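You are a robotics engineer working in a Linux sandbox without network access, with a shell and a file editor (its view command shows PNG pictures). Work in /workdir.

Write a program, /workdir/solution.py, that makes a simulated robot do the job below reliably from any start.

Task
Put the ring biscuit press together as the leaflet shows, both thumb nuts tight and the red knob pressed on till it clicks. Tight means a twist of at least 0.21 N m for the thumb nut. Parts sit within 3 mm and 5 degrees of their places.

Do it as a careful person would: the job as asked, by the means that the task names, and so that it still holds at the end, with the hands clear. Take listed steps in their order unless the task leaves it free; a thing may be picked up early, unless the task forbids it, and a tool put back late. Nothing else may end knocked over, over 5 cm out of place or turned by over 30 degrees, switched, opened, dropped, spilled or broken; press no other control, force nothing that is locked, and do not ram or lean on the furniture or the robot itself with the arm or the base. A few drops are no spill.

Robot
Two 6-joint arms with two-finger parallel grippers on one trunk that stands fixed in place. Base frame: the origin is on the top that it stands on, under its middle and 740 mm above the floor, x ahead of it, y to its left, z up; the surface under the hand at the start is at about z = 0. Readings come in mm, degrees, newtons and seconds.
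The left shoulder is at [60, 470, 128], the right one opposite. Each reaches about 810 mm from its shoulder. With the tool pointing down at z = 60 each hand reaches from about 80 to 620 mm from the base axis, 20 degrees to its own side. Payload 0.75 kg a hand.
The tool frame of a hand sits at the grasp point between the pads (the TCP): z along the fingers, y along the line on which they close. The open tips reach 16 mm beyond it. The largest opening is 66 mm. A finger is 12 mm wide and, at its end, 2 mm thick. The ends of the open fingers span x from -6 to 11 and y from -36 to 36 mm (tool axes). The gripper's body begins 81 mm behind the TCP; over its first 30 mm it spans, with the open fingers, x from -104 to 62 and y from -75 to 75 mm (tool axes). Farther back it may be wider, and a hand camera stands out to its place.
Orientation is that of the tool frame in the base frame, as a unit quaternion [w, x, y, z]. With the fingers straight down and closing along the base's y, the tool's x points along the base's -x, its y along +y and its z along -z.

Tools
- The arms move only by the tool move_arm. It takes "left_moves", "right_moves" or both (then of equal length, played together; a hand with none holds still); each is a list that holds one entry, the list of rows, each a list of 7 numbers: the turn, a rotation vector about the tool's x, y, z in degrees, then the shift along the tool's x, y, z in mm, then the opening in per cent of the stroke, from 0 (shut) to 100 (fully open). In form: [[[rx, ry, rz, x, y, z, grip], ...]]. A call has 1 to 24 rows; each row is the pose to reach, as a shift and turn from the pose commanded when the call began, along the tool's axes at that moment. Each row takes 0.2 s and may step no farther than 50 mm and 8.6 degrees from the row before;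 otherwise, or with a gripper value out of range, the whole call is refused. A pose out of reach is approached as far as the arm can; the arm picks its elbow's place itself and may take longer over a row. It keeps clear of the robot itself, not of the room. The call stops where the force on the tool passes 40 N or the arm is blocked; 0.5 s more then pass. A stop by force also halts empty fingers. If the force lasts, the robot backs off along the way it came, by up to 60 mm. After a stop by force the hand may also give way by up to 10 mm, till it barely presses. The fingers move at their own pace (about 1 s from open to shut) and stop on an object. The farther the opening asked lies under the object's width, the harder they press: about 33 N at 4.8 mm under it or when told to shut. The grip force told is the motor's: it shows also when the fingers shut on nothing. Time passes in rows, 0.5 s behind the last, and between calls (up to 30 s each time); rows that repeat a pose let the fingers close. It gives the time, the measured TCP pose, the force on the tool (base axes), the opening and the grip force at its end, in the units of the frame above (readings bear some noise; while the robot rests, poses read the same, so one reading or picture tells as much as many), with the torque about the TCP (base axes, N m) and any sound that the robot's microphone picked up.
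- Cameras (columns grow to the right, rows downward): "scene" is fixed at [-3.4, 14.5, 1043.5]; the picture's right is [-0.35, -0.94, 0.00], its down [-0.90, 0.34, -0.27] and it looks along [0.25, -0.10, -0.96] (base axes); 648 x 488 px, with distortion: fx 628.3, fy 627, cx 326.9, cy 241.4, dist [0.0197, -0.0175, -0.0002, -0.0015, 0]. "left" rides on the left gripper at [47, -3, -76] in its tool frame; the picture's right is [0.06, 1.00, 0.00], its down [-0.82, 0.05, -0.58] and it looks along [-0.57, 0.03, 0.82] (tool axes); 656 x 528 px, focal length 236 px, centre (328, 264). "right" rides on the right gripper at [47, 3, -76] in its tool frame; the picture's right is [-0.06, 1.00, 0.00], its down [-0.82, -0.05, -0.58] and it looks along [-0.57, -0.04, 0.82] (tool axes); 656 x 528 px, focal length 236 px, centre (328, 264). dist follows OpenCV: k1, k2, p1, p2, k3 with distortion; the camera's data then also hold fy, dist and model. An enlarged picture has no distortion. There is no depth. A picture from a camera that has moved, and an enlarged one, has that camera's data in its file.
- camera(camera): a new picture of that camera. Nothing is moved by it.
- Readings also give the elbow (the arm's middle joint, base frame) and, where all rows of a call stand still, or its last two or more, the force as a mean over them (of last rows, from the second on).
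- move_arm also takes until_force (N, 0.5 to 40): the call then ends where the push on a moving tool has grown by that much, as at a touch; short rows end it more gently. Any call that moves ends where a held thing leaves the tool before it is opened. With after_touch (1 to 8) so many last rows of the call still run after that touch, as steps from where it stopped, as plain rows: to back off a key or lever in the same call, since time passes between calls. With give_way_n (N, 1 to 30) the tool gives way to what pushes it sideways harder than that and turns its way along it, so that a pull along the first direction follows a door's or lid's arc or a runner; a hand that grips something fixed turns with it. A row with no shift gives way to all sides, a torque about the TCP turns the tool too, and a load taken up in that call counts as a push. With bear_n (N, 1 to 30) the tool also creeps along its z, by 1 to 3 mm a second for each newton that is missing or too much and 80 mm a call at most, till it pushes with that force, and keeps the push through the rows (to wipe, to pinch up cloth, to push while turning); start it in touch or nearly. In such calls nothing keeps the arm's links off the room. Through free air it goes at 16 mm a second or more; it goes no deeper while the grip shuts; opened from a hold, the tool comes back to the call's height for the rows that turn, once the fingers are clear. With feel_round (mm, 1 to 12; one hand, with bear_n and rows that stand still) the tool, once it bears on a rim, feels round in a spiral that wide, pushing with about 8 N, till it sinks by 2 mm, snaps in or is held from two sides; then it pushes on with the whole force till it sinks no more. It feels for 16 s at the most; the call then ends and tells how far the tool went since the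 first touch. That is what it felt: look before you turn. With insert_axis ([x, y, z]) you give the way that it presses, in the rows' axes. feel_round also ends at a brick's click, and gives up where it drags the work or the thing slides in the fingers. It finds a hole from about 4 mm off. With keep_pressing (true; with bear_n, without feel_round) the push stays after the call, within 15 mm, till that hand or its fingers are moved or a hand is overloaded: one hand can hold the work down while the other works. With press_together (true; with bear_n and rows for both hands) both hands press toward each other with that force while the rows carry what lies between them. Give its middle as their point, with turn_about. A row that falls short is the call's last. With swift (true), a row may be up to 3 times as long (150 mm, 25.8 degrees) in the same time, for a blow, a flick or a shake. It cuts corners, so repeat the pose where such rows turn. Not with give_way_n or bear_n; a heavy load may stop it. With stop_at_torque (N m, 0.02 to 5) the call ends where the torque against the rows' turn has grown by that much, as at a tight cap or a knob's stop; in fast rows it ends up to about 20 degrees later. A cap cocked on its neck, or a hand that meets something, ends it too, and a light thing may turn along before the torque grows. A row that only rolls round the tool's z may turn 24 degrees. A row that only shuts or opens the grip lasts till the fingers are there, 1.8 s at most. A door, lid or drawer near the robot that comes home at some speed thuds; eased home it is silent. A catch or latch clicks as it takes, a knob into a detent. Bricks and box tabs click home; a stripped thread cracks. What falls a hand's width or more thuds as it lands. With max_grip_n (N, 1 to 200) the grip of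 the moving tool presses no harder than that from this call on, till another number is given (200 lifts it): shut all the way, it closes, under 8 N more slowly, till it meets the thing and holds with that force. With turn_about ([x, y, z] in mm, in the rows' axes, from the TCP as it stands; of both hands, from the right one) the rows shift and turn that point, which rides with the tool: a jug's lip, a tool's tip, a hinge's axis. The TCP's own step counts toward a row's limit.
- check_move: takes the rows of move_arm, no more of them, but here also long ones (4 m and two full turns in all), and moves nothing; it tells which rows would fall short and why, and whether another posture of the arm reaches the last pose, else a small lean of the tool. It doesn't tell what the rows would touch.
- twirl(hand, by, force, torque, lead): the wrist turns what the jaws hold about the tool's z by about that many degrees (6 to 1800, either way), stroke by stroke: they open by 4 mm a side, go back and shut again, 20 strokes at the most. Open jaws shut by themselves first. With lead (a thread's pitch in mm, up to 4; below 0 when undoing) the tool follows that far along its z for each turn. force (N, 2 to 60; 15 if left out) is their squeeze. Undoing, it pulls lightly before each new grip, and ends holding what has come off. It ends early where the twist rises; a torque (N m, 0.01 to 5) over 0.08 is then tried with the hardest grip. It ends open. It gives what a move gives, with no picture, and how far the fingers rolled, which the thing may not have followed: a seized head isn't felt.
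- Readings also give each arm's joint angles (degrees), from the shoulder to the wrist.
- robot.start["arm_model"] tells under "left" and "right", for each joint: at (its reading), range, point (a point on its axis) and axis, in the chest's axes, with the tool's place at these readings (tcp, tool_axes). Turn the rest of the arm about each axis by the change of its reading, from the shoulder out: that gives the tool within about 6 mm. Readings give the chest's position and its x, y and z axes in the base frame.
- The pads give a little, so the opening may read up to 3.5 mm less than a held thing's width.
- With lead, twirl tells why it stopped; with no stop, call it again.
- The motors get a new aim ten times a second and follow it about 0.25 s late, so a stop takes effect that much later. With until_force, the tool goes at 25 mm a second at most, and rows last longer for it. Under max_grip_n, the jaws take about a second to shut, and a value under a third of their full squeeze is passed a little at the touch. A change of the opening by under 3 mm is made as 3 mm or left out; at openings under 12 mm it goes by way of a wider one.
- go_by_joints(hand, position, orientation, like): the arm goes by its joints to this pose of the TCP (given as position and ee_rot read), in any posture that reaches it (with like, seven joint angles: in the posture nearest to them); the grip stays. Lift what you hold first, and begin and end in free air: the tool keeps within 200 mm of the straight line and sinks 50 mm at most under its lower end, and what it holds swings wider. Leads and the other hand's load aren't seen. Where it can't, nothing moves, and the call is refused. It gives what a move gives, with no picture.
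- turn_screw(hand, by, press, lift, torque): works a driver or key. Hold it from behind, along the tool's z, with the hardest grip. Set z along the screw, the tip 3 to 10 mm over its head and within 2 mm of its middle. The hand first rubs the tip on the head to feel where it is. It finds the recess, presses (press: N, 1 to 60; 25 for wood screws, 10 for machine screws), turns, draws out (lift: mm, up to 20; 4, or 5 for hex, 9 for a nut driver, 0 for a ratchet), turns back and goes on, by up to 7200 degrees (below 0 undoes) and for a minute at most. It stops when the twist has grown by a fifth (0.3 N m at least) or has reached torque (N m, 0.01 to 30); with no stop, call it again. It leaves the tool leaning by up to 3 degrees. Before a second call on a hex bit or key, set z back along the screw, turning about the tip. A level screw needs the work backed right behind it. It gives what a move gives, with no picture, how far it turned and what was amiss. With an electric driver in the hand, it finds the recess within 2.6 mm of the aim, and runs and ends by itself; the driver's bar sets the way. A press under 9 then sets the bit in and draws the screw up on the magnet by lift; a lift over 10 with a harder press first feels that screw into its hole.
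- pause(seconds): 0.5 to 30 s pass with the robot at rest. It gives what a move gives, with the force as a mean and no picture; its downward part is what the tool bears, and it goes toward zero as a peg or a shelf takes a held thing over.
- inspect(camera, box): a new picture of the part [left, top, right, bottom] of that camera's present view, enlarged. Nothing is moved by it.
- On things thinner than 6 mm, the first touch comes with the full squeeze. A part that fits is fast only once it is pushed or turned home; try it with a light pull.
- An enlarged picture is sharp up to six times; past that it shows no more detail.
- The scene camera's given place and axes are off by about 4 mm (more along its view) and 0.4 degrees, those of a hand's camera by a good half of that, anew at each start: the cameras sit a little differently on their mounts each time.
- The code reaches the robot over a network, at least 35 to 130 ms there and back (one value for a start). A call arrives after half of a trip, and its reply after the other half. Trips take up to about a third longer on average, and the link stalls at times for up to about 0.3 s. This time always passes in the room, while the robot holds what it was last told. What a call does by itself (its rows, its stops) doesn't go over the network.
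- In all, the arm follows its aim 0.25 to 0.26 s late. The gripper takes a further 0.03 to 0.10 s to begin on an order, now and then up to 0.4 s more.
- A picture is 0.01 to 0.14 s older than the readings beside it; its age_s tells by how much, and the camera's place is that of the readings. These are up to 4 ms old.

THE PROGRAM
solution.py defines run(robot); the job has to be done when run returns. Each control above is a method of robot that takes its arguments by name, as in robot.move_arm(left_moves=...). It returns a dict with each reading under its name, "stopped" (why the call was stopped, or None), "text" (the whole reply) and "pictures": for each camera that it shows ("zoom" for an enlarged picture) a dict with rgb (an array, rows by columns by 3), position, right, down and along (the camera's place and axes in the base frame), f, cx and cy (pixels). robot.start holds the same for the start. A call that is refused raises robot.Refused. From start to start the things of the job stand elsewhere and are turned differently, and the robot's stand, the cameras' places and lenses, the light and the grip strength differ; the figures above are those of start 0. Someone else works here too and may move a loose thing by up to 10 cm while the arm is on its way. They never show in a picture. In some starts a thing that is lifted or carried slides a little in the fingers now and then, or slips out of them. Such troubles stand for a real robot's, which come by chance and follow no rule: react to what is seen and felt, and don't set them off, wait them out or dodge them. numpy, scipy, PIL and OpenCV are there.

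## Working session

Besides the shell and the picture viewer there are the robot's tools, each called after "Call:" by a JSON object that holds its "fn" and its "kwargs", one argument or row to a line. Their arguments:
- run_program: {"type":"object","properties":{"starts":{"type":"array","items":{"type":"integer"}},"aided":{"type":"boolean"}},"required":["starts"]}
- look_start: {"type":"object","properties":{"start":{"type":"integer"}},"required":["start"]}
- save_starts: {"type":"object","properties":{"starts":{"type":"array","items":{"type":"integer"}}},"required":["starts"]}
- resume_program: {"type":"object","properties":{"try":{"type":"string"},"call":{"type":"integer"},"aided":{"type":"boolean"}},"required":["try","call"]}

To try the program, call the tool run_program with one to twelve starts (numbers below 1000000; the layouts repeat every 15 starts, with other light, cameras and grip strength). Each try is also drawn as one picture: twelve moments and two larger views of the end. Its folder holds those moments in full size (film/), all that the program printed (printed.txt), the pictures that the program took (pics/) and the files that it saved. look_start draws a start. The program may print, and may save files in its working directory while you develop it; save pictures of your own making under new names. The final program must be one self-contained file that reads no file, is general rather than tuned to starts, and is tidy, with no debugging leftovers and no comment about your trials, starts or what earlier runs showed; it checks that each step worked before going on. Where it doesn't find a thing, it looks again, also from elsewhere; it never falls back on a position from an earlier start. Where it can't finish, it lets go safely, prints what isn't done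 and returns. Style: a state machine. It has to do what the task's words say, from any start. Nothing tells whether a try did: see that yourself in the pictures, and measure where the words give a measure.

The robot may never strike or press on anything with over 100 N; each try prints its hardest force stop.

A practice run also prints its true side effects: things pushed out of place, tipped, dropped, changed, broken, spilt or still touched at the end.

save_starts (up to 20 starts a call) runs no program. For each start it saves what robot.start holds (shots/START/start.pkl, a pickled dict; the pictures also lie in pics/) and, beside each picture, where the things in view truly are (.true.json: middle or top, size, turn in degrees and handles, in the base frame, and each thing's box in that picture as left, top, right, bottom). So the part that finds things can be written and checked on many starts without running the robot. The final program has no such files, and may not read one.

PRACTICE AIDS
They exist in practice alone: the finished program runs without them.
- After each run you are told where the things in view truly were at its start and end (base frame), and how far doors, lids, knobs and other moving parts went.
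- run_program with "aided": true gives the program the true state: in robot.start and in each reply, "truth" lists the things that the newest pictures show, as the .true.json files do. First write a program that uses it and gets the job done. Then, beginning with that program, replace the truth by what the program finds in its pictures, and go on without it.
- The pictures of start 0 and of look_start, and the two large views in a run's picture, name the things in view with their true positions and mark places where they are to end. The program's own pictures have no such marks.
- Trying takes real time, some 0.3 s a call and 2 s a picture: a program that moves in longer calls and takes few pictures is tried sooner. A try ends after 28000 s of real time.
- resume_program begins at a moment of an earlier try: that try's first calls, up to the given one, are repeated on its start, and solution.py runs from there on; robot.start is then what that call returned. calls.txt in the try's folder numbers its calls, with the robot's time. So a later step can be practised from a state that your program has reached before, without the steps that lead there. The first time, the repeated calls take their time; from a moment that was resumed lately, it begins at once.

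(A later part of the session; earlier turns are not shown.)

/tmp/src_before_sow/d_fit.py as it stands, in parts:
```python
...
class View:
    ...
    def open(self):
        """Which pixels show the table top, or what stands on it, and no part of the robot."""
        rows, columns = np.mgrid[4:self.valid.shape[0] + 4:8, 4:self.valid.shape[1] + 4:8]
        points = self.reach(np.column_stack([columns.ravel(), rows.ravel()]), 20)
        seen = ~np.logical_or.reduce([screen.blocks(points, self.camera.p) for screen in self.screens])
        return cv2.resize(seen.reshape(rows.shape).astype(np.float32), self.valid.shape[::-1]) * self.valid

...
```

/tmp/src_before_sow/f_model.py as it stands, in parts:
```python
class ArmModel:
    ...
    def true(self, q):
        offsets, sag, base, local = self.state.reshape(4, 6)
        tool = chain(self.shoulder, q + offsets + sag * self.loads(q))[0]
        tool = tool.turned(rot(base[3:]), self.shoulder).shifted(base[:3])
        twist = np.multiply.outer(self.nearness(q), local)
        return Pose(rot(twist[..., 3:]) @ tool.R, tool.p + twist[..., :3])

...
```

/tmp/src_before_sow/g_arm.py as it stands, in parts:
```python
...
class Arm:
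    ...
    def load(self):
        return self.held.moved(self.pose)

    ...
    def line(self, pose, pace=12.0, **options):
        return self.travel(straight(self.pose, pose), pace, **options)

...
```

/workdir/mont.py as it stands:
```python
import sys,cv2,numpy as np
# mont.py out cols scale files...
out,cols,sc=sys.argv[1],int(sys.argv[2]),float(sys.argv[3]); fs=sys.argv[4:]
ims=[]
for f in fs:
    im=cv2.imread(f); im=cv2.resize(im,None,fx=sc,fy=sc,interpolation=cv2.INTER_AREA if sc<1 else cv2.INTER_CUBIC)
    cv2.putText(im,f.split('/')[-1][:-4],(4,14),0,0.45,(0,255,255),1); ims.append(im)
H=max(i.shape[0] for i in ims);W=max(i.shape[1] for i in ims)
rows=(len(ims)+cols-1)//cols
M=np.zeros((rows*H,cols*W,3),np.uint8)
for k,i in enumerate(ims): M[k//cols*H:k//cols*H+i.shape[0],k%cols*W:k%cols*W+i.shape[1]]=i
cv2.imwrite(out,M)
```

```bash
cd /workdir && cat src/b_shapes.py src/d_fit.py
```

```text
# ---------------------------------------------------------------- shapes

def slab(start, step, low, high):
    """Where rays start + t * step lie between two bounds, as an interval of t."""
    step = np.where(np.abs(step) < 1e-9, 1e-9, step)
    a, b = (low - start) / step, (high - start) / step
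    return np.minimum(a, b), np.maximum(a, b)


def disc(start, step, centre, radius):
    """Where rays lie within a circle of the xy plane, as an interval of t."""
    ox, oy = start[:, 0] - centre[0], start[:, 1] - centre[1]
    a = step[:, 0] ** 2 + step[:, 1] ** 2 + 1e-12
    b = (ox * step[:, 0] + oy * step[:, 1]) / a
    square = b * b - (ox * ox + oy * oy - radius * radius) / a
    root = np.sqrt(np.maximum(square, 0))
    return np.where(square > 0, -b - root, np.inf), np.where(square > 0, -b + root, -np.inf)


def line_points(a, b, out, spacing):
    count = max(int(norm(b - a) / spacing), 1)
    points = a + np.outer((np.arange(count) + 0.5) / count, b - a)
    return points, np.tile(unit(b - a), (count, 1)), np.tile(out, (count, 1))


class Solid:
    """An upright prism: a disc (size is its radius) or a rectangle (size: half sides), with round holes."""

    def __init__(self, size, low, high, centre=(0, 0), holes=()):
        self.size, self.low, self.high = size, low, high
        self.centre, self.holes = np.array(centre, float), holes
        self.round = np.isscalar(size)

    def rims(self, spare):
        """Points round both ends, so much outside."""
        ring = level(np.arange(16) * 22.5)[:, :2] if self.round else np.array([(1, 1), (1, -1), (-1, -1), (-1, 1)])
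        return np.array([(*(self.centre + (self.size + spare) * way), z) for way in ring
                         for z in (self.low - spare, self.high + spare)])

    def blocks(self, start, step):
        near, far = slab(start[:, 2], step[:, 2], self.low, self.high)
        spans = [disc(start, step, self.centre, self.size)] if self.round else [
            slab(start[:, i] - self.centre[i], step[:, i], -self.size[i], self.size[i]) for i in (0, 1)]
        for a, b in spans + [(0.0, 1.0)]:
            near, far = np.maximum(near, a), np.minimum(far, b)
        hit = near < far
        for centre, radius in self.holes:
            a, b = disc(start, step, centre, radius)
            hit &= ~((a <= near) & (b >= far))
        return hit

    def distance(self, points):
        """Signed distance of points."""
        aside = points[..., :2] - self.centre
        up = np.maximum(self.low - points[..., 2], points[..., 2] - self.high)
        if self.round:
            sides = [np.hypot(aside[..., 0], aside[..., 1]) - self.size, up]
        else:
            sides = [np.abs(aside[..., 0]) - self.size[0], np.abs(aside[..., 1]) - self.size[1], up]
        for centre, radius in self.holes:
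            sides[0] = np.maximum(sides[0], radius - norm(points[..., :2] - centre))
        return np.sqrt(sum(np.maximum(s, 0) ** 2 for s in sides)) + np.minimum(np.maximum.reduce(sides), 0)


class Shape:
    """The solids of a thing and the edges that it shows in a picture."""

    def __init__(self):
        self.solids, self.rings, self.walls, self.lines, self.fillets = [], [], [], [], []
        self.low, self.high = np.full(3, np.inf), np.full(3, -np.inf)

    def add(self, solid):
        self.solids.append(solid)
        self.low = np.minimum(self.low, [*(solid.centre - solid.size), solid.low])
        self.high = np.maximum(self.high, [*(solid.centre + solid.size), solid.high])

    def turned(self, profile, centre=(0, 0), smooth=()):
        """Add a turned body. The (radius, z) profile runs out along the bottom, up the outside and back in.
        The corners listed in smooth show only where they are the outline."""
        points = np.array(profile, float)
        for i, point in enumerate(points):
            before, after = points[i - 1], points[(i + 1) % len(points)]
            normals = [unit([d[1], -d[0]]) for d in (point - before, after - point)]
            if point[0] > 0:
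                self.rings.append((centre, point, normals, i in smooth))
            if normals[1][0] > 0.05:
                self.walls.append((centre, point, after, normals[1]))
        heights = np.unique(points[:, 1])
        for low, high in zip(heights, heights[1:]):
            radii = sorted(min(np.interp([low, high], *np.array(sorted([a[::-1], b[::-1]], key=tuple)).T))
                           for a, b in zip(points, np.roll(points, -1, 0))
                           if min(a[1], b[1]) <= low and max(a[1], b[1]) >= high)
            holes = [(centre, radii[0])] if radii[0] > 0 else []
            self.add(Solid(radii[-1], low, high, centre, holes))
        return self

    def plate(self, length, width, height, holes=(), fillet=0.0, feet=0.0):
        """Add a plate that stands on z = 0; holes are (x, radius) along its middle line."""
        half, middle = np.array([length, width, height - feet]) / 2, Z * (height + feet) / 2
        for along in range(3):
            i, j = [k for k in range(3) if k != along]
            for a, b in ((1, 1), (1, -1), (-1, 1), (-1, -1)):
                first, second, reach = np.eye(3)[i] * a, np.eye(3)[j] * b, np.eye(3)[along] * (half - fillet)
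                at = middle + (first + second) * (half - fillet)
                (self.fillets if fillet else self.lines).append((at - reach, at + reach, first, second, fillet))
        for x, radius in holes:
            for z, face in ((0, -1), (height, 1)):
                self.rings.append(((x, 0), np.array([radius, z]), [np.array([-1, 0]), np.array([0, face])], False))
        shave = 0.3 * fillet
        self.add(Solid(half[:2] - shave, 0, height - shave, holes=[((x, 0), r) for x, r in holes]))
        return self

    def edges(self, eye, spacing):
        """Points on the edges that face an eye, with their tangents and the directions out of the solid."""
        found = []
        for centre, (radius, z), normals, smooth in self.rings:
            count = max(int(2 * np.pi * radius / spacing), 10)
            turn = (np.arange(count) + 0.5) * 2 * np.pi / count
            radial = np.stack([np.cos(turn), np.sin(turn), 0 * turn], 1)
            points = radial * radius + [centre[0], centre[1], z]
            faces = [radial * n[0] + Z * n[1] for n in normals]
            front = [np.sum(face * (eye - points), 1) > 0 for face in faces]
            keep = front[0] ^ front[1] if smooth else front[0] | front[1]
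            tangents = np.stack([-radial[:, 1], radial[:, 0], 0 * turn], 1)
            found.append((points[keep], tangents[keep], unit(faces[0] + faces[1])[keep]))
        for centre, a, b, normal in self.walls:
            to_eye = eye - [centre[0], centre[1], a[1]]
            cosine = (a[0] - to_eye[2] * normal[1] / normal[0]) / max(np.hypot(*to_eye[:2]), 1e-6)
            if abs(cosine) < 1:
                for side in (1, -1):
                    radial = level(heading(to_eye) + side * np.degrees(np.arccos(cosine)))
                    ends = [radial * r + [centre[0], centre[1], z] for r, z in (a, b)]
                    found.append(line_points(*ends, radial * normal[0] + Z * normal[1], spacing))
        for a, b, first, second, _ in self.lines:
            if max(first @ (eye - a), second @ (eye - a)) > 0:
                found.append(line_points(a, b, unit(first + second), spacing))
        for a, b, first, second, radius in self.fillets:
            u, v = first @ (eye - a), second @ (eye - a)
            if u * v < 0:
                out = unit(first * abs(v) + second * abs(u))
                found.append(line_points(a + radius * out, b + radius * out, out, spacing))
        return [np.concatenate(part) for part in zip(*found)]

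    def blocks(self, start, step):
        return np.logical_or.reduce([solid.blocks(start, step) for solid in self.solids])

    def distance(self, points):
        return np.minimum.reduce([solid.distance(points) for solid in self.solids])


class Hull:
    """A convex shape. Of its outline, only what lies beyond a given z is taken for an edge."""

    def __init__(self, corners, beyond=-np.inf):
        self.hull, self.beyond = ConvexHull(corners), beyond
        self.planes = self.hull.equations
        self.low, self.high = self.hull.min_bound, self.hull.max_bound

    def edges(self, eye, spacing):
        front = self.planes[:, :3] @ eye + self.planes[:, 3] > 0
        found = []
        for face in np.flatnonzero(front):
            for k, beside in enumerate(self.hull.neighbors[face]):
                if not front[beside]:
                    a, b = self.hull.points[np.delete(self.hull.simplices[face], k)]
                    found.append(line_points(a, b, unit(self.planes[face, :3] + self.planes[beside, :3]), spacing))
        points, tangents, outs = [np.concatenate(part) for part in zip(*found or [np.zeros((3, 0, 3))])]
        keep = points[:, 2] > self.beyond
        return points[keep], tangents[keep], outs[keep]

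    def blocks(self, start, step):
        height, rate = start @ self.planes[:, :3].T + self.planes[:, 3], step @ self.planes[:, :3].T
        crossing = -height / np.where(np.abs(rate) < 1e-9, 1e-9, rate)
        near, far = np.where(rate < 0, crossing, 0).max(1), np.where(rate >= 0, crossing, 1).min(1)
        return np.maximum(near, 0) < np.minimum(far, 1)

    def distance(self, points):
        return (points @ self.planes[:, :3].T + self.planes[:, 3]).max(-1)


class Body:
    """A shape at a pose."""

    def __init__(self, kind, pose, shape=None):
        self.kind, self.pose, self.shape = kind, pose, shape or SHAPES[kind]
        self.centre = (self.shape.low + self.shape.high) / 2
        self.radius = norm(self.shape.high - self.centre)

    def at(self, pose):
        return Body(self.kind, pose, self.shape)

    def moved(self, motion):
        return self.at(motion @ self.pose)

    def blocks(self, points, eye):
        """Which points the body hides from an eye."""
        rays, to_middle = eye - points, self.middle - points
        along = np.clip(np.sum(rays * to_middle, 1) / np.sum(rays * rays, 1), 0, 1)
        hidden = norm(to_middle - rays * along[:, None]) < self.radius
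        if hidden.any():
            hidden[hidden] = self.shape.blocks(self.pose.local(points[hidden]), rays[hidden] @ self.pose.R)
        return hidden

    def distance(self, points):
        return self.shape.distance(self.pose.local(points))

    @property
    def middle(self):
        return self.pose(self.centre)


# ---------------------------------------------------------------- pictures and edge fitting

EDGE, BINS = 0.09, 8


def bins_of(across, down):
    return np.round(np.arctan2(down, across) * (BINS / np.pi)) % BINS


def packed(shares):
    """Shares from 0 to 1 as bytes, to keep large pictures small in memory."""
    return cv2.convertScaleAbs(shares, alpha=255)


class View:
    """A pinhole picture; the camera pose's axes are the picture's right, down and viewing direction."""

    def __init__(self, rgb, camera, f, centre, screens=(), valid=None):
        self.rgb, self.camera, self.f, self.centre = rgb, camera, f, np.array(centre, float)
        self.screens = list(screens)
        self.valid = np.ones(rgb.shape[:2], np.uint8) if valid is None else valid

    @cached_property
    def tone(self):
        """The picture on a scale where dark and bright edges count alike."""
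        return cv2.GaussianBlur(np.log(self.rgb.astype(np.float32) + 20), (0, 0), 0.7)

    @cached_property
    def maps(self):
        """How clear an edge there is at each pixel, for each direction of its normal; in five ever halved sizes."""
        xx, xy, yy = np.zeros((3, *self.valid.shape), np.float32)
        for colour in range(3):
            gx, gy = (cv2.Sobel(self.tone[..., colour], cv2.CV_32F, *order, scale=0.25) for order in ((1, 0), (0, 1)))
            xx, xy, yy = xx + gx * gx, xy + gx * gy, yy + gy * gy
        inner, maps = cv2.erode(self.valid, np.ones((5, 5), np.uint8)), []
        for c, s, _ in level(np.arange(BINS) * 180 / BINS).astype(np.float32):
            across = c * c * xx + 2 * c * s * xy + s * s * yy
            share = across / (xx + yy + 1e-9)
            maps.append(packed(across / (across + EDGE ** 2) * share * share * share) * inner)
        sizes = [maps]
        for _ in range(4):
            sizes.append([cv2.dilate(each, np.ones((2, 2), np.uint8))[1::2, 1::2] for each in sizes[-1]])
        return [np.stack([cv2.GaussianBlur(each, (0, 0), 0.8) for each in maps]) for maps in sizes]

    @cached_property
    def paints(self):
        """How well each pixel fits each of the colours that things have."""
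        red, green, blue = cv2.split(np.log(cv2.GaussianBlur(self.rgb, (0, 0), 1.0) + np.float32(8)))
        warm, cool = red - green, blue - green
        tint = np.hypot(warm - 0.02, cool + 0.06)
        ridge = cv2.morphologyEx(green + red, cv2.MORPH_TOPHAT, np.ones((7, 7), np.uint8))
        shine = cv2.dilate(ramp(ridge, 0.25, 0.6) * ramp(tint, 0.6, 0.4), np.ones((5, 5), np.uint8))
        ink = cv2.morphologyEx(green, cv2.MORPH_BLACKHAT, np.ones((9, 9), np.uint8))
        ink = cv2.blur(ramp(ink, 0.1, 0.3) * ramp(tint, 0.3, 0.2) * ramp(green + ink, 4.2, 4.5), (41, 41))
        paints = {'print': ramp(ink, 0.01, 0.05) * ramp(tint, 0.3, 0.2),
                  'green': ramp(-warm - cool, 0.3, 0.45) * ramp(-warm, 0.08, 0.18), 'red': ramp(warm, 0.5, 0.7),
                  'brass': ramp(cool, -0.54, -0.68) * ramp(np.abs(warm - 0.2), 0.45, 0.35),
                  'blue': ramp(cool - warm, 0.2, 0.35) * ramp(cool, -0.05, 0.05),
                  'steel': np.maximum(shine, ramp(tint, 0.33, 0.23) * ramp(green, 3.9, 4.2)),
                  'white': ramp(tint, 0.24, 0.14) * ramp(green, 4.15, 4.45),
                  'black': ramp(tint, 0.35, 0.22) * ramp(green - max(np.median(green) - 4.7, 0), 4.4, 4.1)}
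        return {name: packed(paint) for name, paint in paints.items()}

    def cast(self, poses, points):
        """Columns and rows of the same points at each of many poses."""
        lens = np.array([[self.f, 0, self.centre[0]], [0, self.f, self.centre[1]], [0, 0, 1]]) @ self.camera.R.T
        maps = lens @ np.concatenate([poses.R, (poses.p - self.camera.p)[..., None]], -1)
        ends = np.column_stack([points, np.ones(len(points))]).T
        u, v, depth = (maps.reshape(-1, 4).astype(np.float32) @ ends.astype(np.float32)).reshape(
            len(poses), 3, -1).swapaxes(0, 1)
        depth = np.maximum(depth, 1)
        return u / depth, v / depth

    @cached_property
    def open(self):
        """Which pixels show the table top, or what stands on it, and no part of the robot."""
        rows, columns = np.mgrid[4:self.valid.shape[0] + 4:8, 4:self.valid.shape[1] + 4:8]
        points = self.reach(np.column_stack([columns.ravel(), rows.ravel()]), 20)
        seen = ~np.logical_or.reduce([screen.blocks(points, self.camera.p) for screen in self.screens])
        return cv2.resize(seen.reshape(rows.shape).astype(np.float32), self.valid.shape[::-1]) * self.valid

    def paint(self, name, bodies):
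        """How well each pixel fits a colour, but for those that known parts, or the stand, account for."""
        paint = self.paints[name] * self.open / np.float32(255)
        for body in [body for body in bodies if body.kind in (*KINDS, 'stand')]:
            for solid in body.shape.solids[2 * (body.kind == 'stand' and name != 'green'):]:
                points = body.pose(solid.rims(1.5))
                if self.camera.local(points)[:, 2].min() > 20:
                    cv2.fillConvexPoly(paint, cv2.convexHull(np.int32(self.project(points))), 0.1)
        return paint

    def response(self, u, v, bins, blur):
        """How clear an edge there is within about blur pixels of each point, for a bin of its normal's direction."""
        halvings = int(np.clip(np.round(np.log2(blur)), 0, 4))
        maps = self.maps[halvings]
        u, v = (u + 0.5) / 2 ** halvings - 0.5, (v + 0.5) / 2 ** halvings - 0.5
        u[(v < 0) | (v > maps.shape[1] - 1)] = -9
        v += bins * maps.shape[1]
        return cv2.remap(maps.reshape(-1, maps.shape[2]), u, v, cv2.INTER_NEAREST, borderValue=64) / np.float32(255)

    def project(self, points):
        local = self.camera.local(points)
        return self.centre + self.f * local[..., :2] / np.maximum(local[..., 2:], 1e-3)

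    def reach(self, pixels, height):
        """Where the lines of sight through pixels come down to a height."""
        rays = np.column_stack([(pixels - self.centre) / self.f, np.ones(len(pixels))]) @ self.camera.R.T
        return self.camera.p + rays * (self.camera.p[2] - height) / np.maximum(-rays[:, 2:], 1e-3)

    def hidden(self, points, bodies):
        """Which points lie behind one of the bodies or the arms."""
        return np.logical_or.reduce([body.blocks(points, self.camera.p) for body in [*bodies, *self.screens]]
                                    + [~self.inside(self.project(points))])

    def inside(self, pixels, margin=2):
        size = np.array(self.valid.shape[::-1])
        within = np.all((pixels >= margin) & (pixels < size - 1 - margin), -1)
        index = np.clip(pixels, 0, size - 1).astype(int)
        return within & (self.valid[index[..., 1], index[..., 0]] > 0)

    def scale(self, point):
        """Millimetres to the pixel at a point."""
        return max(self.camera.local(point)[2], 20.0) / self.f

    def aimed(self, point, grain, size):
        """The same picture from a camera turned straight at a point, with grain mm to the pixel there."""
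        camera = self.camera.turned(swing(self.camera.axis, point - self.camera.p), self.camera.p)
        f, centre = norm(point - camera.p) / grain, (size - 1) / 2
        source = np.array([[self.f, 0, self.centre[0]], [0, self.f, self.centre[1]], [0, 0, 1]])
        target = np.array([[f, 0, centre], [0, f, centre], [0, 0, 1]])
        warp = target @ camera.R.T @ self.camera.R @ np.linalg.inv(source)
        shrink = grain / self.scale(point)
        rgb = cv2.GaussianBlur(self.rgb, (0, 0), 0.4 * shrink) if shrink > 1.3 else self.rgb
        rgb = cv2.warpPerspective(rgb, warp, (size, size), borderMode=cv2.BORDER_REPLICATE)
        valid = cv2.warpPerspective(self.valid, warp, (size, size), flags=cv2.INTER_NEAREST)
        return View(rgb, camera, f, (centre, centre), self.screens, valid)

    def outline(self, bodies, others=(), step=5.0):
        """Visible edge points of bodies: their places, pixels and normals in the picture."""
        eye, found = self.camera.p, []
        for body in bodies:
            spacing = max(step * self.scale(body.middle), 0.5)
            points, tangents, outs = body.shape.edges(body.pose.local(eye), spacing)
            found.append((body.pose(points), tangents @ body.pose.R.T, outs @ body.pose.R.T))
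        points, tangents, outs = [np.concatenate(part) for part in zip(*found)]
        keep = self.inside(self.project(points)) & (self.camera.local(points)[:, 2] > 10)
        points, tangents, lifted = points[keep], tangents[keep], (points + 0.25 * outs)[keep]
        for body in [*bodies, *others, *self.screens]:
            keep = ~body.blocks(lifted, eye)
            points, tangents, lifted = points[keep], tangents[keep], lifted[keep]
        pixels = self.project(points)
        along = unit(self.project(points + 0.05 * tangents) - pixels)
        return points, pixels, np.stack([-along[:, 1], along[:, 0]], 1)

    def slopes(self, points, normals, pivot):
        """How far edge points move along their normals in the picture with a shift and a turn about a pivot."""
        local = self.camera.local(points)
        slope = np.column_stack([normals, -np.sum(normals * local[:, :2], 1) / local[:, 2]])
        pull = (slope * self.f / local[:, 2:]) @ self.camera.R.T
        return np.hstack([pull, np.radians(np.cross(points - pivot, pull))])

    def contrast(self, pixels, normals, reach):
        """Edge strength along each normal, at offsets -reach ... reach pixels."""
        offsets = np.arange(-reach - 1, reach + 2, dtype=float)
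        line = pixels[:, None] + normals[:, None] * offsets[None, :, None]
        along = np.stack([normals[:, 1], -normals[:, 0]], 1)[:, None]
        tone = sum(cv2.remap(self.tone, (line + along * t).astype(np.float32), None, cv2.INTER_LINEAR,
                             borderMode=cv2.BORDER_REPLICATE) for t in (-1.5, 0, 1.5)) / 3
        return np.linalg.norm(tone[:, 2:] - tone[:, :-2], axis=2) * self.inside(line[:, 1:-1], 1)

    def match(self, pixels, normals, spread):
        """For each edge point the offset to the likeliest edge in the picture, and how clear that edge is."""
        reach = int(np.ceil(2.2 * spread)) + 2
        strength = self.contrast(pixels, normals, reach)
        before, here, after = strength[:, :-2], strength[:, 1:-1], strength[:, 2:]
        peak = (here >= before) & (here > after)
        offsets = np.arange(1 - reach, reach) + 0.5 * (after - before) / np.maximum(2 * here - before - after, 1e-6)
        clear = np.where(peak, here ** 2 / (here ** 2 + EDGE ** 2), 0)
        best = np.argmax(clear * np.exp(-0.5 * (np.where(peak, offsets, 0) / spread) ** 2), 1)
        rows = np.arange(len(pixels))
        return np.where(peak[rows, best], offsets[rows, best], 0), clear[rows, best]


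class Fit:
    """A rigid motion that lays bodies on their edges in pictures. The score is the share of edge points that agree;
    doubt is the covariance of the shift (mm) and turn (degrees) at the pivot."""

    def __init__(self, motion=Pose(), score=0.0, count=0, doubt=None, pivot=None):
        self.motion, self.score, self.count, self.doubt, self.pivot = motion, score, count, doubt, pivot
        self.worth = score * count / (count + 20)


def within(shift, turn, axes=np.eye(3)):
    """The covariance of a pose that may be off by a shift and a turn, each one number or one for each axis."""
    spread = np.kron(np.eye(2), axes) * np.concatenate([np.broadcast_to(shift, 3), np.broadcast_to(turn, 3)])
    return spread @ spread.T


def motion_of(change, pivot):
    return Pose().turned(rot(change[..., 3:]), pivot).shifted(change[..., :3])


def change_of(motion, pivot):
    return np.concatenate([motion(pivot) - pivot, rotvec(motion.R)])


def refine(views, bodies, others, doubt, pivot, motion=Pose(), spreads=(3, 2, 1.5, 1, 1)):
    """Refine the common pose of bodies, beginning at a motion; spreads are the search widths in pixels."""
    prior, fit = np.linalg.inv(doubt), Fit()
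    for spread in spreads:
        moved, centre, seen = [body.moved(motion) for body in bodies], motion(pivot), []
        for view in views:
            points, pixels, normals = view.outline(moved, others)
            if len(points):
                seen.append((view.slopes(points, normals, centre), *view.match(pixels, normals, spread)))
        if sum(len(part[1]) for part in seen) < 12:
            return Fit()
        slopes, offsets, clear = [np.concatenate(part) for part in zip(*seen)]
        so_far, change = change_of(motion, pivot), np.zeros(6)
        for _ in range(4):
            weights = clear / (1 + ((offsets - slopes @ change) / (0.6 * spread)) ** 2) ** 2 / (2 + 2 * spread ** 2)
            normal = (slopes.T * weights) @ slopes + prior
            change = np.linalg.solve(normal, slopes.T @ (weights * offsets) - prior @ so_far)
        motion = motion_of(change, centre) @ motion
        agree = clear * np.exp(-0.5 * ((offsets - slopes @ change) / 0.9) ** 2)
        fit = Fit(motion, float(agree.mean()), len(agree), np.linalg.inv(normal), pivot)
    return fit


def locate(views, bodies, others, doubt, pivot=None):
    """Fit bodies whose pose is in doubt: a swarm of poses is bred on ever finer edge maps, and its best are refined."""
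    pivot = bodies[0].middle if pivot is None else pivot
    outlines = [(view, *outline) for view in views for outline in [view.outline(bodies, others)] if len(outline[0])]
    count = sum(len(points) for _, points, _, _ in outlines)
    if count < 12:
        return Fit()
    slopes = np.vstack([view.slopes(points, normals, pivot) for view, points, _, normals in outlines])
    metric, prior, skip = slopes.T @ slopes / count, np.linalg.inv(doubt), count // 200 + 1
    random, swarm = np.random.default_rng(0), np.zeros((1, 6))
    blur = np.sqrt(np.trace(metric @ doubt))
    jitter = 1.5 * doubt
    for blur in np.geomspace(np.clip(blur / 2.5, 1.5, 16), 1.2, 6):
        young = swarm[random.integers(len(swarm), size=1200)]
        swarm = np.vstack([swarm, young + random.normal(size=young.shape) @ np.linalg.cholesky(jitter).T])
        motions = motion_of(swarm, pivot)
        scores = sum(view.response(*view.cast(motions, points[::skip]), bins_of(*normals[::skip].T), blur).sum(1)
                     for view, points, _, normals in outlines) * skip / count
        swarm = swarm[np.argsort(0.004 * np.sum(swarm @ prior * swarm, 1) - scores)[:40]]
        jitter = np.linalg.inv(2 * prior + 2 * metric / blur ** 2)
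    starts = [np.zeros(6)]
    for change in swarm:
        if all((change - start) @ metric @ (change - start) > 2 for start in starts) and len(starts) < 4:
            starts.append(change)
    fits = [refine(views, bodies, others, doubt, pivot, motion_of(start, pivot)) for start in starts]
    return max(fits, key=lambda fit: fit.worth)


def relocate(views, body, others, doubt, guesses, expected):
    """Fit a body from other guesses at its motion. The expected fit stands unless one of these is clearly better."""
    best, bar = expected, expected.worth + 0.06
    for guess in guesses:
        fit = locate(views, [body.moved(guess)], others, doubt)
        if fit.worth > bar:
            best, bar, fit.motion = fit, fit.worth, fit.motion @ guess
    return best
```

```bash
cd /workdir && R=runs/023_start38; python mont.py view/m.png 2 0.7 $R/f044_inspect_part_plunger.jpg $R/f052_check_hold_plunger.jpg $R/f053_align_plunger.jpg $R/f055_put_down_plunger.jpg; sed -n 440,500p $R/log.txt | grep -v "    move" | grep -v "weigh \(leaflet\|board\)" | cut -c1-200 | head -40; cat src/d_search.py
```

```text
[254 459s 1475]   fit f059_audit_stand ['left'] score 0.58 n 831 shift [ 0.28 -0.63  0.04] turn [-0.08 -0.2   0.01] sd [0.19 0.75 0.48 0.09 0.06 0.06]
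[254 459s 1475]   fit f060_audit_stand ['right'] score 0.69 n 828 shift [ 0.33  0.6  -0.11] turn [-0.11  0.05  0.06] sd [0.14 0.62 0.34 0.07 0.06 0.07]
[254 459s 1476]   fit f059_audit_barrel ['left', 'right'] score 0.66 n 315 shift [-0.03  0.22 -0.02] turn [ 0.19  0.05 -0.  ] sd [0.12 0.36 0.12 0.35 0.2  1.5 ]
[254 459s 1476] STATE search ('plunger', 0)
[254 459s 1476] STATE choose ('plunger', 0)
[254 459s 1478]   plan plunger [200.  12.  12.] tilt 96 left seat cost 1.8 pad [-0.  0. 75.] lean 60 pick q [-86.  51.  57.  27.  97.  47.] put q [-65.  14.  99.  70.  36. -89.] at [393.99  25.07 104.
[254 459s 1478] STATE reach ('plunger', 0)
[255 486s 1493] STATE inspect_part ('plunger', 0)
[257 486s 1497]   fit f062_inspect_part_plunger ['left'] score 0.64 n 264 shift [ 0.43  2.78 -4.41] turn [ 1.09 -1.08 -0.12] sd [0.21 0.19 0.43 3.55 3.5  0.69]
[257 486s 1498]   weigh plunger [200.  15.   7.] tilt 98 q 0.62 g 0.6
[257 486s 1499]   find plunger plunger [200.  15.   8.] tilt 97 q 0.56 g 1.7 left
[257 486s 1499] STATE grasp ('plunger', 0)
[261 494s 1507] STATE lift ('plunger', 0)
[262 496s 1510] STATE check_hold ('plunger', 0)
[263 496s 1513]   fit f063_check_hold_plunger ['left'] score 0.68 n 210 shift [2.37 2.26 2.06] turn [-0.39  0.24  0.51] sd [0.29 0.29 0.3  3.45 3.55 0.68]
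[263 496s 1513]   fit f063_check_hold_plunger ['left'] score 0.68 n 209 shift [2.3  2.4  8.94] turn [-0.43  0.32  0.51] sd [0.2  0.2  0.22 2.11 2.16 0.42]
[263 496s 1513]   in hand: pad [-1.62 -0.13 79.99] axis [-0.86  0.   -0.51]
[263 496s 1513] STATE carry ('plunger', 0)
[266 509s 1534] STATE align ('plunger', 0)
[268 509s 1538]   fit f064_align_stand ['left'] score 0.72 n 49 shift [-0.13 -0.62  0.34] turn [-0.03 -0.01 -0.02] sd [1.34 1.3  1.15 0.51 0.5  0.51]
[268 509s 1538]   fit f064_align_stand ['left'] score 0.73 n 52 shift [ 0.15 -0.95  0.06] turn [ 0.   -0.    0.01] sd [4.43 1.94 1.71 0.59 0.57 3.8 ]
[268 509s 1539]   fit f065_align_stand ['right'] score 0.67 n 597 shift [0.35 0.28 0.28] turn [0.05 0.01 0.03] sd [0.28 0.5  0.54 0.11 0.14 0.16]
[268 509s 1539]   fit f064_align_plunger ['left', 'right'] score 0.72 n 288 shift [-1.33  0.53 -0.58] turn [-0.28 -0.85  0.02] sd [0.2  0.2  0.18 0.19 0.25 4.99]
[268 509s 1540]   fit f064_align_plunger ['left', 'right'] score 0.72 n 288 shift [-1.04  0.52  6.41] turn [-0.3  -0.87  0.01] sd [0.17 0.13 0.18 0.18 0.23 3.  ]
[268 509s 1541]   fit f064_align_plunger ['left', 'right'] score 0.71 n 288 shift [-1.    0.59 13.37] turn [-0.31 -0.89  0.01] sd [0.17 0.13 0.18 0.18 0.23 3.  ]
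[268 509s 1541]   fit f064_align_plunger ['left', 'right'] score 0.44 n 261 shift [-0.65  0.34  6.2 ] turn [-0.49 -0.99  0.01] sd [0.21 0.16 0.44 0.3  0.36 3.  ]
[268 509s 1542]   fit f064_align_plunger ['left', 'right'] score 0.37 n 235 shift [-0.38  0.09 -0.49] turn [-0.54 -1.03  0.01] sd [0.24 0.16 0.56 0.43 0.47 3.  ]
[268 509s 1544]   fit f064_align_plunger ['left', 'right'] score 0.40 n 223 shift [-0.22 -0.    0.01] turn [-0.55 -1.03  0.01] sd [0.24 0.18 0.54 0.43 0.49 3.  ]
[268 509s 1545]   fit f064_align_plunger ['left', 'right'] score 0.43 n 199 shift [-0.09 -0.13 -2.25] turn [-0.42 -0.82  0.01] sd [0.25 0.2  0.73 0.42 0.47 3.  ]
[268 509s 1546]   fit f064_align_plunger ['left', 'right'] score 0.44 n 198 shift [ 0.07 -0.28 -3.83] turn [-0.47 -0.87  0.01] sd [0.28 0.26 0.83 0.43 0.46 3.  ]
[268 509s 1546]   in hand: pad [-0.18 -0.07 80.54] axis [-0.85  0.   -0.52]
[268 509s 1546] STATE insert ('plunger', 0)
[273 522s 1565]   gate 62.5 offset [0.71 0.87 0.  ] height 54.3 True
[280 531s 1584] STATE verify ('plunger', 0)
[282 531s 1587]   fit f066_verify_stand ['left'] score 0.58 n 414 shift [-0.25 -0.58  0.31] turn [ 0.01 -0.05 -0.15] sd [0.32 0.17 0.26 0.15 0.21 0.25]
[282 531s 1589]   fit f067_verify_stand ['right'] score 0.64 n 659 shift [ 0.31  0.25 -0.4 ] turn [0.04 0.08 0.02] sd [0.25 0.43 0.49 0.1  0.13 0.14]
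[282 531s 1590]   fit f066_verify_plunger ['left', 'right'] score 0.76 n 135 shift [1.07 0.06 0.56] turn [0.01 0.65 0.  ] sd [0.34 0.3  0.41 0.49 0.51 1.5 ]
[282 531s 1590]   placed [  0.04  -0.35 105.06] tilt 0.7
[282 531s 1590] STATE choose ('plunger', 0)
[282 531s 1590] STATE tick_off ('plunger', 0)
# ---------------------------------------------------------------- finding things

PAINTS = {'stand': 'green', 'leaflet': 'print', 'board': 'blue', 'knob': 'red', 'cup': 'brass', 'yoke': 'white',
          'bridge': 'green', 'dish': 'white', 'plunger': 'white', 'sleeve': 'black', 'die': 'black', 'nut': 'brass',
          'barrel': 'steel'}
PAINTED_UP_TO = {'stand': 19, 'plunger': 15}
TABLE_LOW, TABLE_HIGH = np.array([-10, -600]), np.array([760, 640])


def evenly(rows, count):
    return rows[np.linspace(0, len(rows) - 1, count).astype(int)]


def on_table(points):
    return np.all((points[:, :2] > TABLE_LOW) & (points[:, :2] < TABLE_HIGH), 1)


def mean_at(paint, u, v):
    return cv2.remap(paint, u, v, cv2.INTER_NEAREST, borderValue=0.2).mean(1)


class Sketch:
    """The points by which a thing is known: within its coloured part, on its edges and just outside its outline.
    The barrel mirrors what is round it, so it is known by its bright rim."""

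    def __init__(self, kind):
        self.kind, self.body = kind, Body(kind, Pose())
        self.turned = kind in KINDS and not KINDS[kind].plate
        shape, self.top = self.body.shape, PAINTED_UP_TO.get(kind, np.inf)
        points = np.random.default_rng(0).uniform(shape.low, shape.high, (20000, 3))
        points = points[shape.distance(points) < -0.6]
        self.weight, self.inner = points.mean(0), points[points[:, 2] < self.top][:28]
        if kind == 'barrel':
            self.inner[:20] = 19.1 * level(np.arange(20) * 18) + 87.5 * Z
        rims = np.vstack([shape.edges(eye, self.body.radius / 4)[0] for eye in 900 * unit([[1, 1, 1], [-1, -1, -1]])])
        self.rims = rims[np.unique(np.argmax(rims @ unit(np.random.default_rng(0).normal(size=(120, 3))).T, 0))]

    @lru_cache(None)
    def seen_from(self, polar, azimuth):
        """Edge points, points a step along the edge from them and points outside; and the edges' length in radii."""
        shape = self.body.shape
        eye = self.body.centre + about(Z, azimuth) @ about(Y, polar) @ Z * max(400, 3 * self.body.radius)
        points, tangents, outs = shape.edges(eye, self.body.radius / 20)
        shown = np.flatnonzero(~shape.blocks(points + 0.25 * outs, eye - points))
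        outer = (points + outs * (3 + self.body.radius / 25))[points[:, 2] <= self.top]
        outer = outer[~shape.blocks(np.tile(eye, (len(outer), 1)), 2 * (outer - eye))]
        chosen = evenly(shown, 64)
        return np.vstack([points[chosen], (points + 0.3 * tangents)[chosen], evenly(outer, 24)]), len(shown) / 20

    def marks(self, view, poses):
        """Columns and rows of those points for each pose, and the edges' lengths."""
        eyes = poses.inv()(view.camera.p) - self.body.centre
        azimuths, step = heading(eyes), 6 if self.turned else 15
        if self.turned:
            poses, azimuths = poses @ Pose(about(Z, azimuths)), 0 * azimuths
        keys = angle(eyes, Z) // step * 1000 + (azimuths + 7.5) % 360 // 15
        u, v = np.zeros((2, len(poses), 152), np.float32)
        lengths = np.zeros(len(poses))
        for key in np.unique(keys):
            group = keys == key
            points, lengths[group] = self.seen_from((key // 1000 + 0.5) * step, key % 1000 * 15)
            u[group], v[group] = view.cast(poses[group], points)
        return u, v, lengths

    def likeness(self, view, paint, poses, blur):
        """How well each pose fits a picture, with blur mm of leeway at the edges."""
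        u, v, lengths = self.marks(view, poses)
        bins = bins_of(v[:, :64] - v[:, 64:128], u[:, 64:128] - u[:, :64])
        edges = view.response(u[:, :64], v[:, :64], bins, blur / view.scale(np.median(poses.p, 0))).mean(1)
        colour = mean_at(paint, *view.cast(poses, self.inner)) - 0.7 * mean_at(paint, u[:, 128:], v[:, 128:])
        return (edges - 0.15) * (lengths / 10) ** 0.3 + colour * 0.5

    def rotations(self, random, count):
        """Ways in which the thing may stand or lie. The leaflet faces the robot."""
        tilts, span = np.zeros(count), 50 if self.kind == 'leaflet' else 180
        if self.turned:
            tilts = random.choice([0, 180, 90], count, p=[0.7, 0.1, 0.2])
            tilts = np.where(random.random(count) < 0.5, tilts, random.uniform(0, 125, count))
        elif self.kind in KINDS:
            tilts = random.uniform(0, 35, count) * (random.random(count) < 0.2)
        roll = random.choice([0, 0, 0, 90], count) * (self.kind == 'bridge')
        return about(Z, random.uniform(-span, span, count)) @ about(Y, tilts) @ about(X, roll)

    def sown(self, random, eye, sights, count):
        """Random poses on the table, each with a coloured point on one of some lines of sight."""
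        sights, R = sights[random.integers(len(sights), size=count)], self.rotations(random, count)
        marks = apply(R, self.inner[random.integers(len(self.inner), size=count)])
        heights = marks[:, 2] - (R[:, 2] @ self.rims.T).min(1) + 4
        return Pose(R, eye + sights * ((heights - eye[2]) / sights[:, 2])[:, None] - marks)

    def rested(self, poses, world):
        """The poses raised or lowered till the thing lies on what is under it, and how likely it is to stay so.
        The dish is too squat to stay on its side."""
        rims = (poses.R.reshape(-1, 3) @ self.rims.T).reshape(len(poses), 3, -1) + poses.p[..., None]
        gaps = rims[:, 2] - (world.ground(rims[:, 0], rims[:, 1]) if self.kind in KINDS else 0)
        lowest = gaps.min(1, keepdims=True)
        touching = gaps < lowest + 2 + self.body.radius / 25
        for leaflet in [body for body in world.others if body.kind == 'leaflet']:
            near = leaflet.distance(poses.p) < 2 * self.body.radius
            touching[near] |= np.abs(leaflet.distance(rims[near].swapaxes(1, 2) - lowest[near, None] * Z)) < 9
        levers = rims[:, :2] - poses(self.weight)[:, :2, None]
        overhang = np.max([np.where(touching, way[0] * levers[:, 0] + way[1] * levers[:, 1], 99).min(1)
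                           for way in level(TURNS[::3])], 0)
        upright = np.abs(poses.axis[:, 2]) if self.kind in ('barrel', 'sleeve') else poses.axis[:, 2]
        odds = 0.55 + 0.35 * ramp(overhang, 16, 1) + 0.1 * ramp(upright, 0.97, 0.995)
        return poses.shifted(-lowest * Z), odds * np.where((np.abs(upright) < 0.85) & (self.kind == 'dish'), 0.75, 1)


sketch_of = lru_cache(None)(Sketch)


class Find:
    """A thing as fitted in a picture. quality tells how well it fits there; gain also counts how much it explains,
    and how likely it is to lie so. A part that is up on the press is seen against the press, and may lie any way."""

    def __init__(self, view, body, world, fit):
        self.body = body = body.moved(fit.motion)
        self.view, sketch, poses = view, sketch_of(body.kind), Pose.join([body.pose])
        seen = sketch.inner[~view.hidden(body.pose(sketch.inner), world.bodies)]
        self.quality = self.gain = 0.0
        if len(seen) > 4 and fit.count:
            rested, odds = sketch.rested(poses, world)
            aloft = body.kind in KINDS and body.pose.p[2] > rested.p[0, 2] + 15 and world.on_stand(body)
            paint = view.paint(PAINTS[body.kind], world.loose if aloft else world.bodies)
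            u, v, lengths = sketch.marks(view, poses)
            shown = ramp(fit.count * max(5 * view.scale(body.middle), 0.5) / (lengths[0] * body.radius), 0, 0.7)
            inside, outside = mean_at(paint, *view.cast(poses, seen))[0], mean_at(paint, u[:, 128:], v[:, 128:])[0]
            self.quality = fit.score * fit.count / (fit.count + 6) * ramp(inside, 0.1, 0.7) * shown ** 0.5
            self.quality *= plainness(view, body, world) if body.kind == 'barrel' else 1 - 0.8 * outside * (not aloft)
            behind, eye = view.reach(view.project(body.pose(seen)), 0), view.camera.p
            printed = sum(other.blocks(behind, eye).mean() for other in world.others if other.kind == 'leaflet')
            chance = (0.28 + 0.1 * printed if body.kind in KINDS else 0.15) * shown
            self.gain = max((self.quality * max(odds[0], aloft) - chance) * fit.count ** 0.4, -1.2)

    def grounded(self, world):
        """The body slid along the line of sight: a part till it is not sunk, another thing till it stands level."""
        body, sight = self.body, self.view.camera.p - self.body.middle
        if body.kind in KINDS:
            return body.at(body.pose.shifted(sight / sight[2] * sunk(body, world)))
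        pivot = body.pose(Z * PAINTED_UP_TO.get(body.kind, body.centre[2]))
        pose = body.pose.turned(swing(body.pose.axis, Z), pivot)
        return body.at(pose.shifted(-sight / sight[2] * pose.p[2]))


def plainness(view, barrel, world):
    """How evenly coloured a barrel is along its length, as a true one is and a patterned cloth is not."""
    around = level(heading(barrel.pose.local(view.camera.p)) + np.arange(-40, 41, 20))
    points = barrel.pose((20.5 * around[:, None] + np.outer(np.arange(9, 80, 10), Z)).reshape(-1, 3))
    shown = ~view.hidden(points, world.bodies).reshape(len(around), -1)
    tones = cv2.remap(view.tone, np.float32(view.project(points)).reshape(len(around), -1, 2), None, cv2.INTER_NEAREST)
    jumps = norm(np.diff(tones, axis=1))[shown[:, 1:] & shown[:, :-1]]
    return ramp(np.median(jumps), 0.3, 0.13) if len(jumps) else 0.5


def sunk(part, world):
    """How far a part seems to lie in what is under it."""
    return max(sketch_of(part.kind).rested(Pose.join([part.pose]), world)[0].p[0, 2] - part.pose.p[2], 0)


def seeds_of(view, contrast, kind, others, near, reach, random):
    """Lines of sight, each 1 mm down, to pixels that stand out by a thing's colour."""
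    weights = np.maximum(contrast[::2, ::2], 0).ravel().astype(float) ** 3 + 1e-9
    rows, columns = np.divmod(random.choice(len(weights), 12000, p=weights / weights.sum()), contrast[0, ::2].size)
    points = view.reach(2.0 * np.column_stack([columns, rows]), 20)
    rays = (points - view.camera.p) / (view.camera.p[2] - 20)
    keep = on_table(points) & (contrast[2 * rows, 2 * columns] > 0.1) & (view.camera.local(points)[:, 2] < 2.2 * view.f)
    if near is not None:
        keep &= norm(np.cross(unit(rays), near - view.camera.p)) < reach + Body(kind, Pose()).radius
    lifted = points - rays * (75 if kind == 'barrel' else 0) * (random.random((len(rays), 1)) < 0.5)
    return rays[keep][~view.hidden(lifted[keep], others)]


def leaders(order, places, axes):
    """The first few in an order that differ in place or axis, at most five for one place."""
    chosen, crowd = [], np.zeros(len(places))
    while len(order) and len(chosen) < 36:
        chosen.append(order[0])
        near = norm(places[order] - places[order[0]]) < 1
        crowd[order[near]] += 1
        order = order[~(near & (norm(axes[order] - axes[order[0]]) < 1)) & (crowd[order] < 5)]
    return np.array(chosen)


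def clash(body, other):
    """Whether one body lies deep in another."""
    if norm(body.middle - other.middle) > body.radius + other.radius or other.kind in ('board', 'peg'):
        return False
    sketch = sketch_of(body.kind)
    return np.mean(other.distance(body.pose(sketch.inner)) < 0.5) > 0.2 \
        or other.distance(body.pose(sketch.rims)).min() < -4 - other.radius / 25


def candidates(view, kind, world, near, reach):
    """Poses of a thing that fit a picture: a swarm is sown on pixels of its colour and bred."""
    sketch, random, count = sketch_of(kind), np.random.default_rng(0), 24000
    paint = view.paint(PAINTS[kind], world.bodies)
    span = int(2 * sketch.body.radius / view.scale(300 * X if near is None else near)) | 1
    contrast = paint - 0.8 * cv2.blur(paint, (span, span)) * (kind in KINDS)
    rays = seeds_of(view, contrast, kind, world.bodies, near, reach, random)
    if len(rays) < 5:
        return []
    swarm = sketch.sown(random, view.camera.p, rays, count)
    swarm = swarm[np.argsort(0.3 * random.random(count) - mean_at(contrast, *view.cast(swarm, sketch.inner)))[:7000]]
    for blur in np.geomspace(3 + sketch.body.radius / 15, max(0.8, 1.4 * view.scale(np.median(swarm.p, 0))), 7):
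        swarm, odds = sketch.rested(swarm, world)
        middles = swarm(sketch.body.centre)
        scores = sketch.likeness(view, paint, swarm, blur) + 0.5 * odds + on_table(middles)
        scores -= 0 if near is None else norm(middles - near) > reach
        best = leaders(np.argsort(-scores)[:3000], middles / (8 + sketch.body.radius / 3), swarm.axis / 0.35)
        elders, parents = swarm[best], best[(len(best) * random.random(1800) ** 2).astype(int)]
        sizes = blur * random.choice([0.4, 1, 2], (len(parents), 1))
        turns = random.normal(size=(len(parents), 3)) * np.degrees(sizes / sketch.body.radius)
        turns[:, :2] *= (random.random((len(parents), 1)) < 0.6) * (1 if sketch.turned else 0.3 * (kind in KINDS))
        young = swarm[parents].turned(rot(turns), middles[parents])
        swarm = Pose.join([elders, young.shifted(random.normal(size=turns.shape) * sizes * 0.6)])
        if blur > 2.5 and sketch.turned:
            spots = elders(sketch.inner).reshape(-1, 3)
            swarm = Pose.join([swarm, sketch.sown(random, view.camera.p, spots - view.camera.p, 2500)])
    bodies, others = (Body(kind, elders[i]) for i in range(len(elders))), world.bodies + FIXTURES * (kind in KINDS)
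    return list(islice((body for body in bodies if not any(clash(body, other) for other in others)), 7))


def weigh(views, body, world, doubt, first=None):
    """Fit a body in each picture, or in each but that of a first Find. Gives the best Find, with the gain of all."""
    finds = [first if first and view is first.view else Find(view, body, world, locate([view], [body], world.bodies, doubt))
             for view in views]
    best, total = max(finds, key=lambda each: each.gain), sum(each.gain for each in finds)
    best.gain = total * 0.4 ** sum(alike(best.body, ghost, 25, 30) for ghost in world.ghosts if ghost.kind == body.kind)
    return best


def find(views, kind, world, near=None, reach=np.inf):
    """Search pictures for a thing that the world doesn't hold yet, within reach of a point. What is found in one
    picture is tried in the others. Gives a Find, or None."""
    doubt, finds = within((4, 4, 3), 5 if kind in KINDS else (0.4, 0.4, 3)), []
    for view in views:
        fits = [(body, refine([view], [body], world.bodies, doubt, body.middle, spreads=(2.5, 1.5, 1)))
                for body in candidates(view, kind, world, near, reach)]
        found = sorted((Find(view, body, world, fit) for body, fit in fits), key=lambda each: -each.gain)
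        for first in found[:3]:
            if first.gain > 0 and not any(alike(first.body, each.body) for each in finds):
                finds.append(weigh(views, first.body, world, doubt, first))
    return max((each for each in finds if each.gain > 0), key=lambda each: each.gain, default=None)


def alike(body, other, shift=6, tilt=8):
    return norm(body.middle - other.middle) < shift and angle(body.pose.axis, twin(other, body).axis) < tilt


def twin(part, like):
    """Of the poses in which a part looks the same, the one that is turned least from that of another."""
    kind, turns = KINDS.get(part.kind), [0 * Z]
    if kind and kind.reversible:
        turns += [180 * X, 180 * Y, 180 * Z]
    poses = part.pose @ Pose().turned(rot(turns), part.centre)
    return poses[np.argmin(poses.gap(like.pose)[1])]
```

View /workdir/view/m.png

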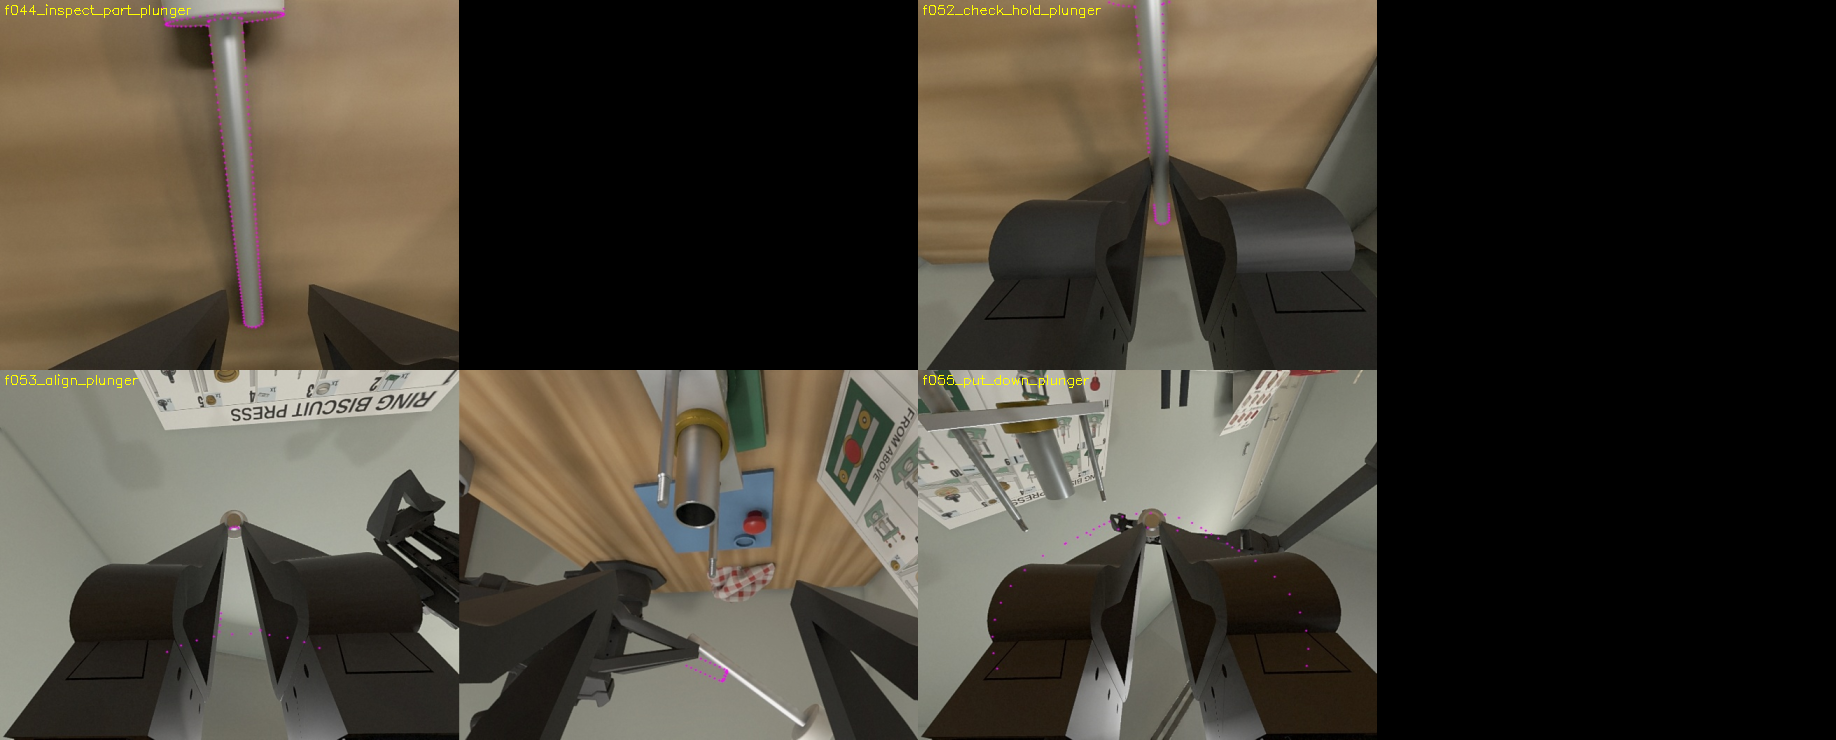

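```bash
cd /workdir && ls shots | tr '\n' ' '; cat > exp/wall.py <<'E'
import pickle, json, sys, numpy as np, cv2, glob
ims=[]
for s in range(15):
    st=pickle.load(open('shots/%d/start.pkl'%s,'rb')); p=st['pictures']['scene']
    T=json.load(open(glob.glob('shots/%d/pics/*scene*.true.json'%s)[0])); T=T['things'] if isinstance(T,dict) else T
    lf=[t for t in T if 'leaflet' in t['name']]
    R=np.array([p['right'],p['down'],p['along']]); pos=np.array(p['position'])
    # top view at z=0
    xs=np.arange(850,450,-1.0); ys=np.arange(700,-700,-1.0)
    P=np.stack([*np.meshgrid(xs,ys,indexing='ij'),np.zeros((len(xs),len(ys)))],-1)-pos
    L=P@R.T; u=p['f']*L[...,0]/L[...,2]+p['cx']; v=p['f']*L[...,1]/L[...,2]+p['cy']
    im=cv2.remap(p['rgb'][:,:,::-1].copy(),u.astype('f4'),v.astype('f4'),cv2.INTER_LINEAR)
    for x in range(500,850,50):
        cv2.line(im,(0,850-x),(40,850-x),(0,255,255),1); cv2.line(im,(1000,850-x),(1030,850-x),(0,255,255),1); cv2.putText(im,str(x),(45,855-x),0,0.7,(0,255,255),2)
    if lf:
        t=lf[0]; print(s,t['centre'],t.get('yaw'),t.get('size')); cv2.putText(im,'%d: %.0f'%(s,t['centre'][0]),(200,40),0,1.2,(0,0,255),3)
    ims.append(cv2.resize(im,None,fx=0.45,fy=0.45,interpolation=cv2.INTER_AREA))
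cv2.imwrite('view/m.png',np.vstack([np.hstack(ims[i:i+3]) for i in range(0,15,3)]))
E
python exp/wall.py
```

```text
0 1 10 11 12 13 14 2 3 4 5 6 7 8 9 0 [577.0, -30.0, 133.0] -90.0 [420.0, 193.0, 265.0]
2 [527.0, 20.0, 133.0] -90.0 [420.0, 193.0, 265.0]
3 [532.0, 29.0, 133.0] -90.0 [420.0, 193.0, 265.0]
5 [581.0, 89.0, 133.0] -89.0 [420.0, 193.0, 265.0]
6 [576.0, 48.0, 133.0] -89.0 [420.0, 193.0, 265.0]
7 [581.0, 15.0, 133.0] -90.0 [420.0, 193.0, 265.0]
8 [628.0, 59.0, 133.0] -90.0 [420.0, 193.0, 265.0]
9 [631.0, 22.0, 133.0] -89.0 [420.0, 193.0, 265.0]
10 [579.0, 84.0, 133.0] -89.0 [420.0, 193.0, 265.0]
11 [527.0, 20.0, 133.0] -90.0 [420.0, 193.0, 265.0]
12 [527.0, 20.0, 133.0] -90.0 [420.0, 193.0, 265.0]
13 [578.0, 71.0, 133.0] -90.0 [420.0, 193.0, 265.0]
14 [577.0, 20.0, 133.0] -90.0 [420.0, 193.0, 265.0]
```

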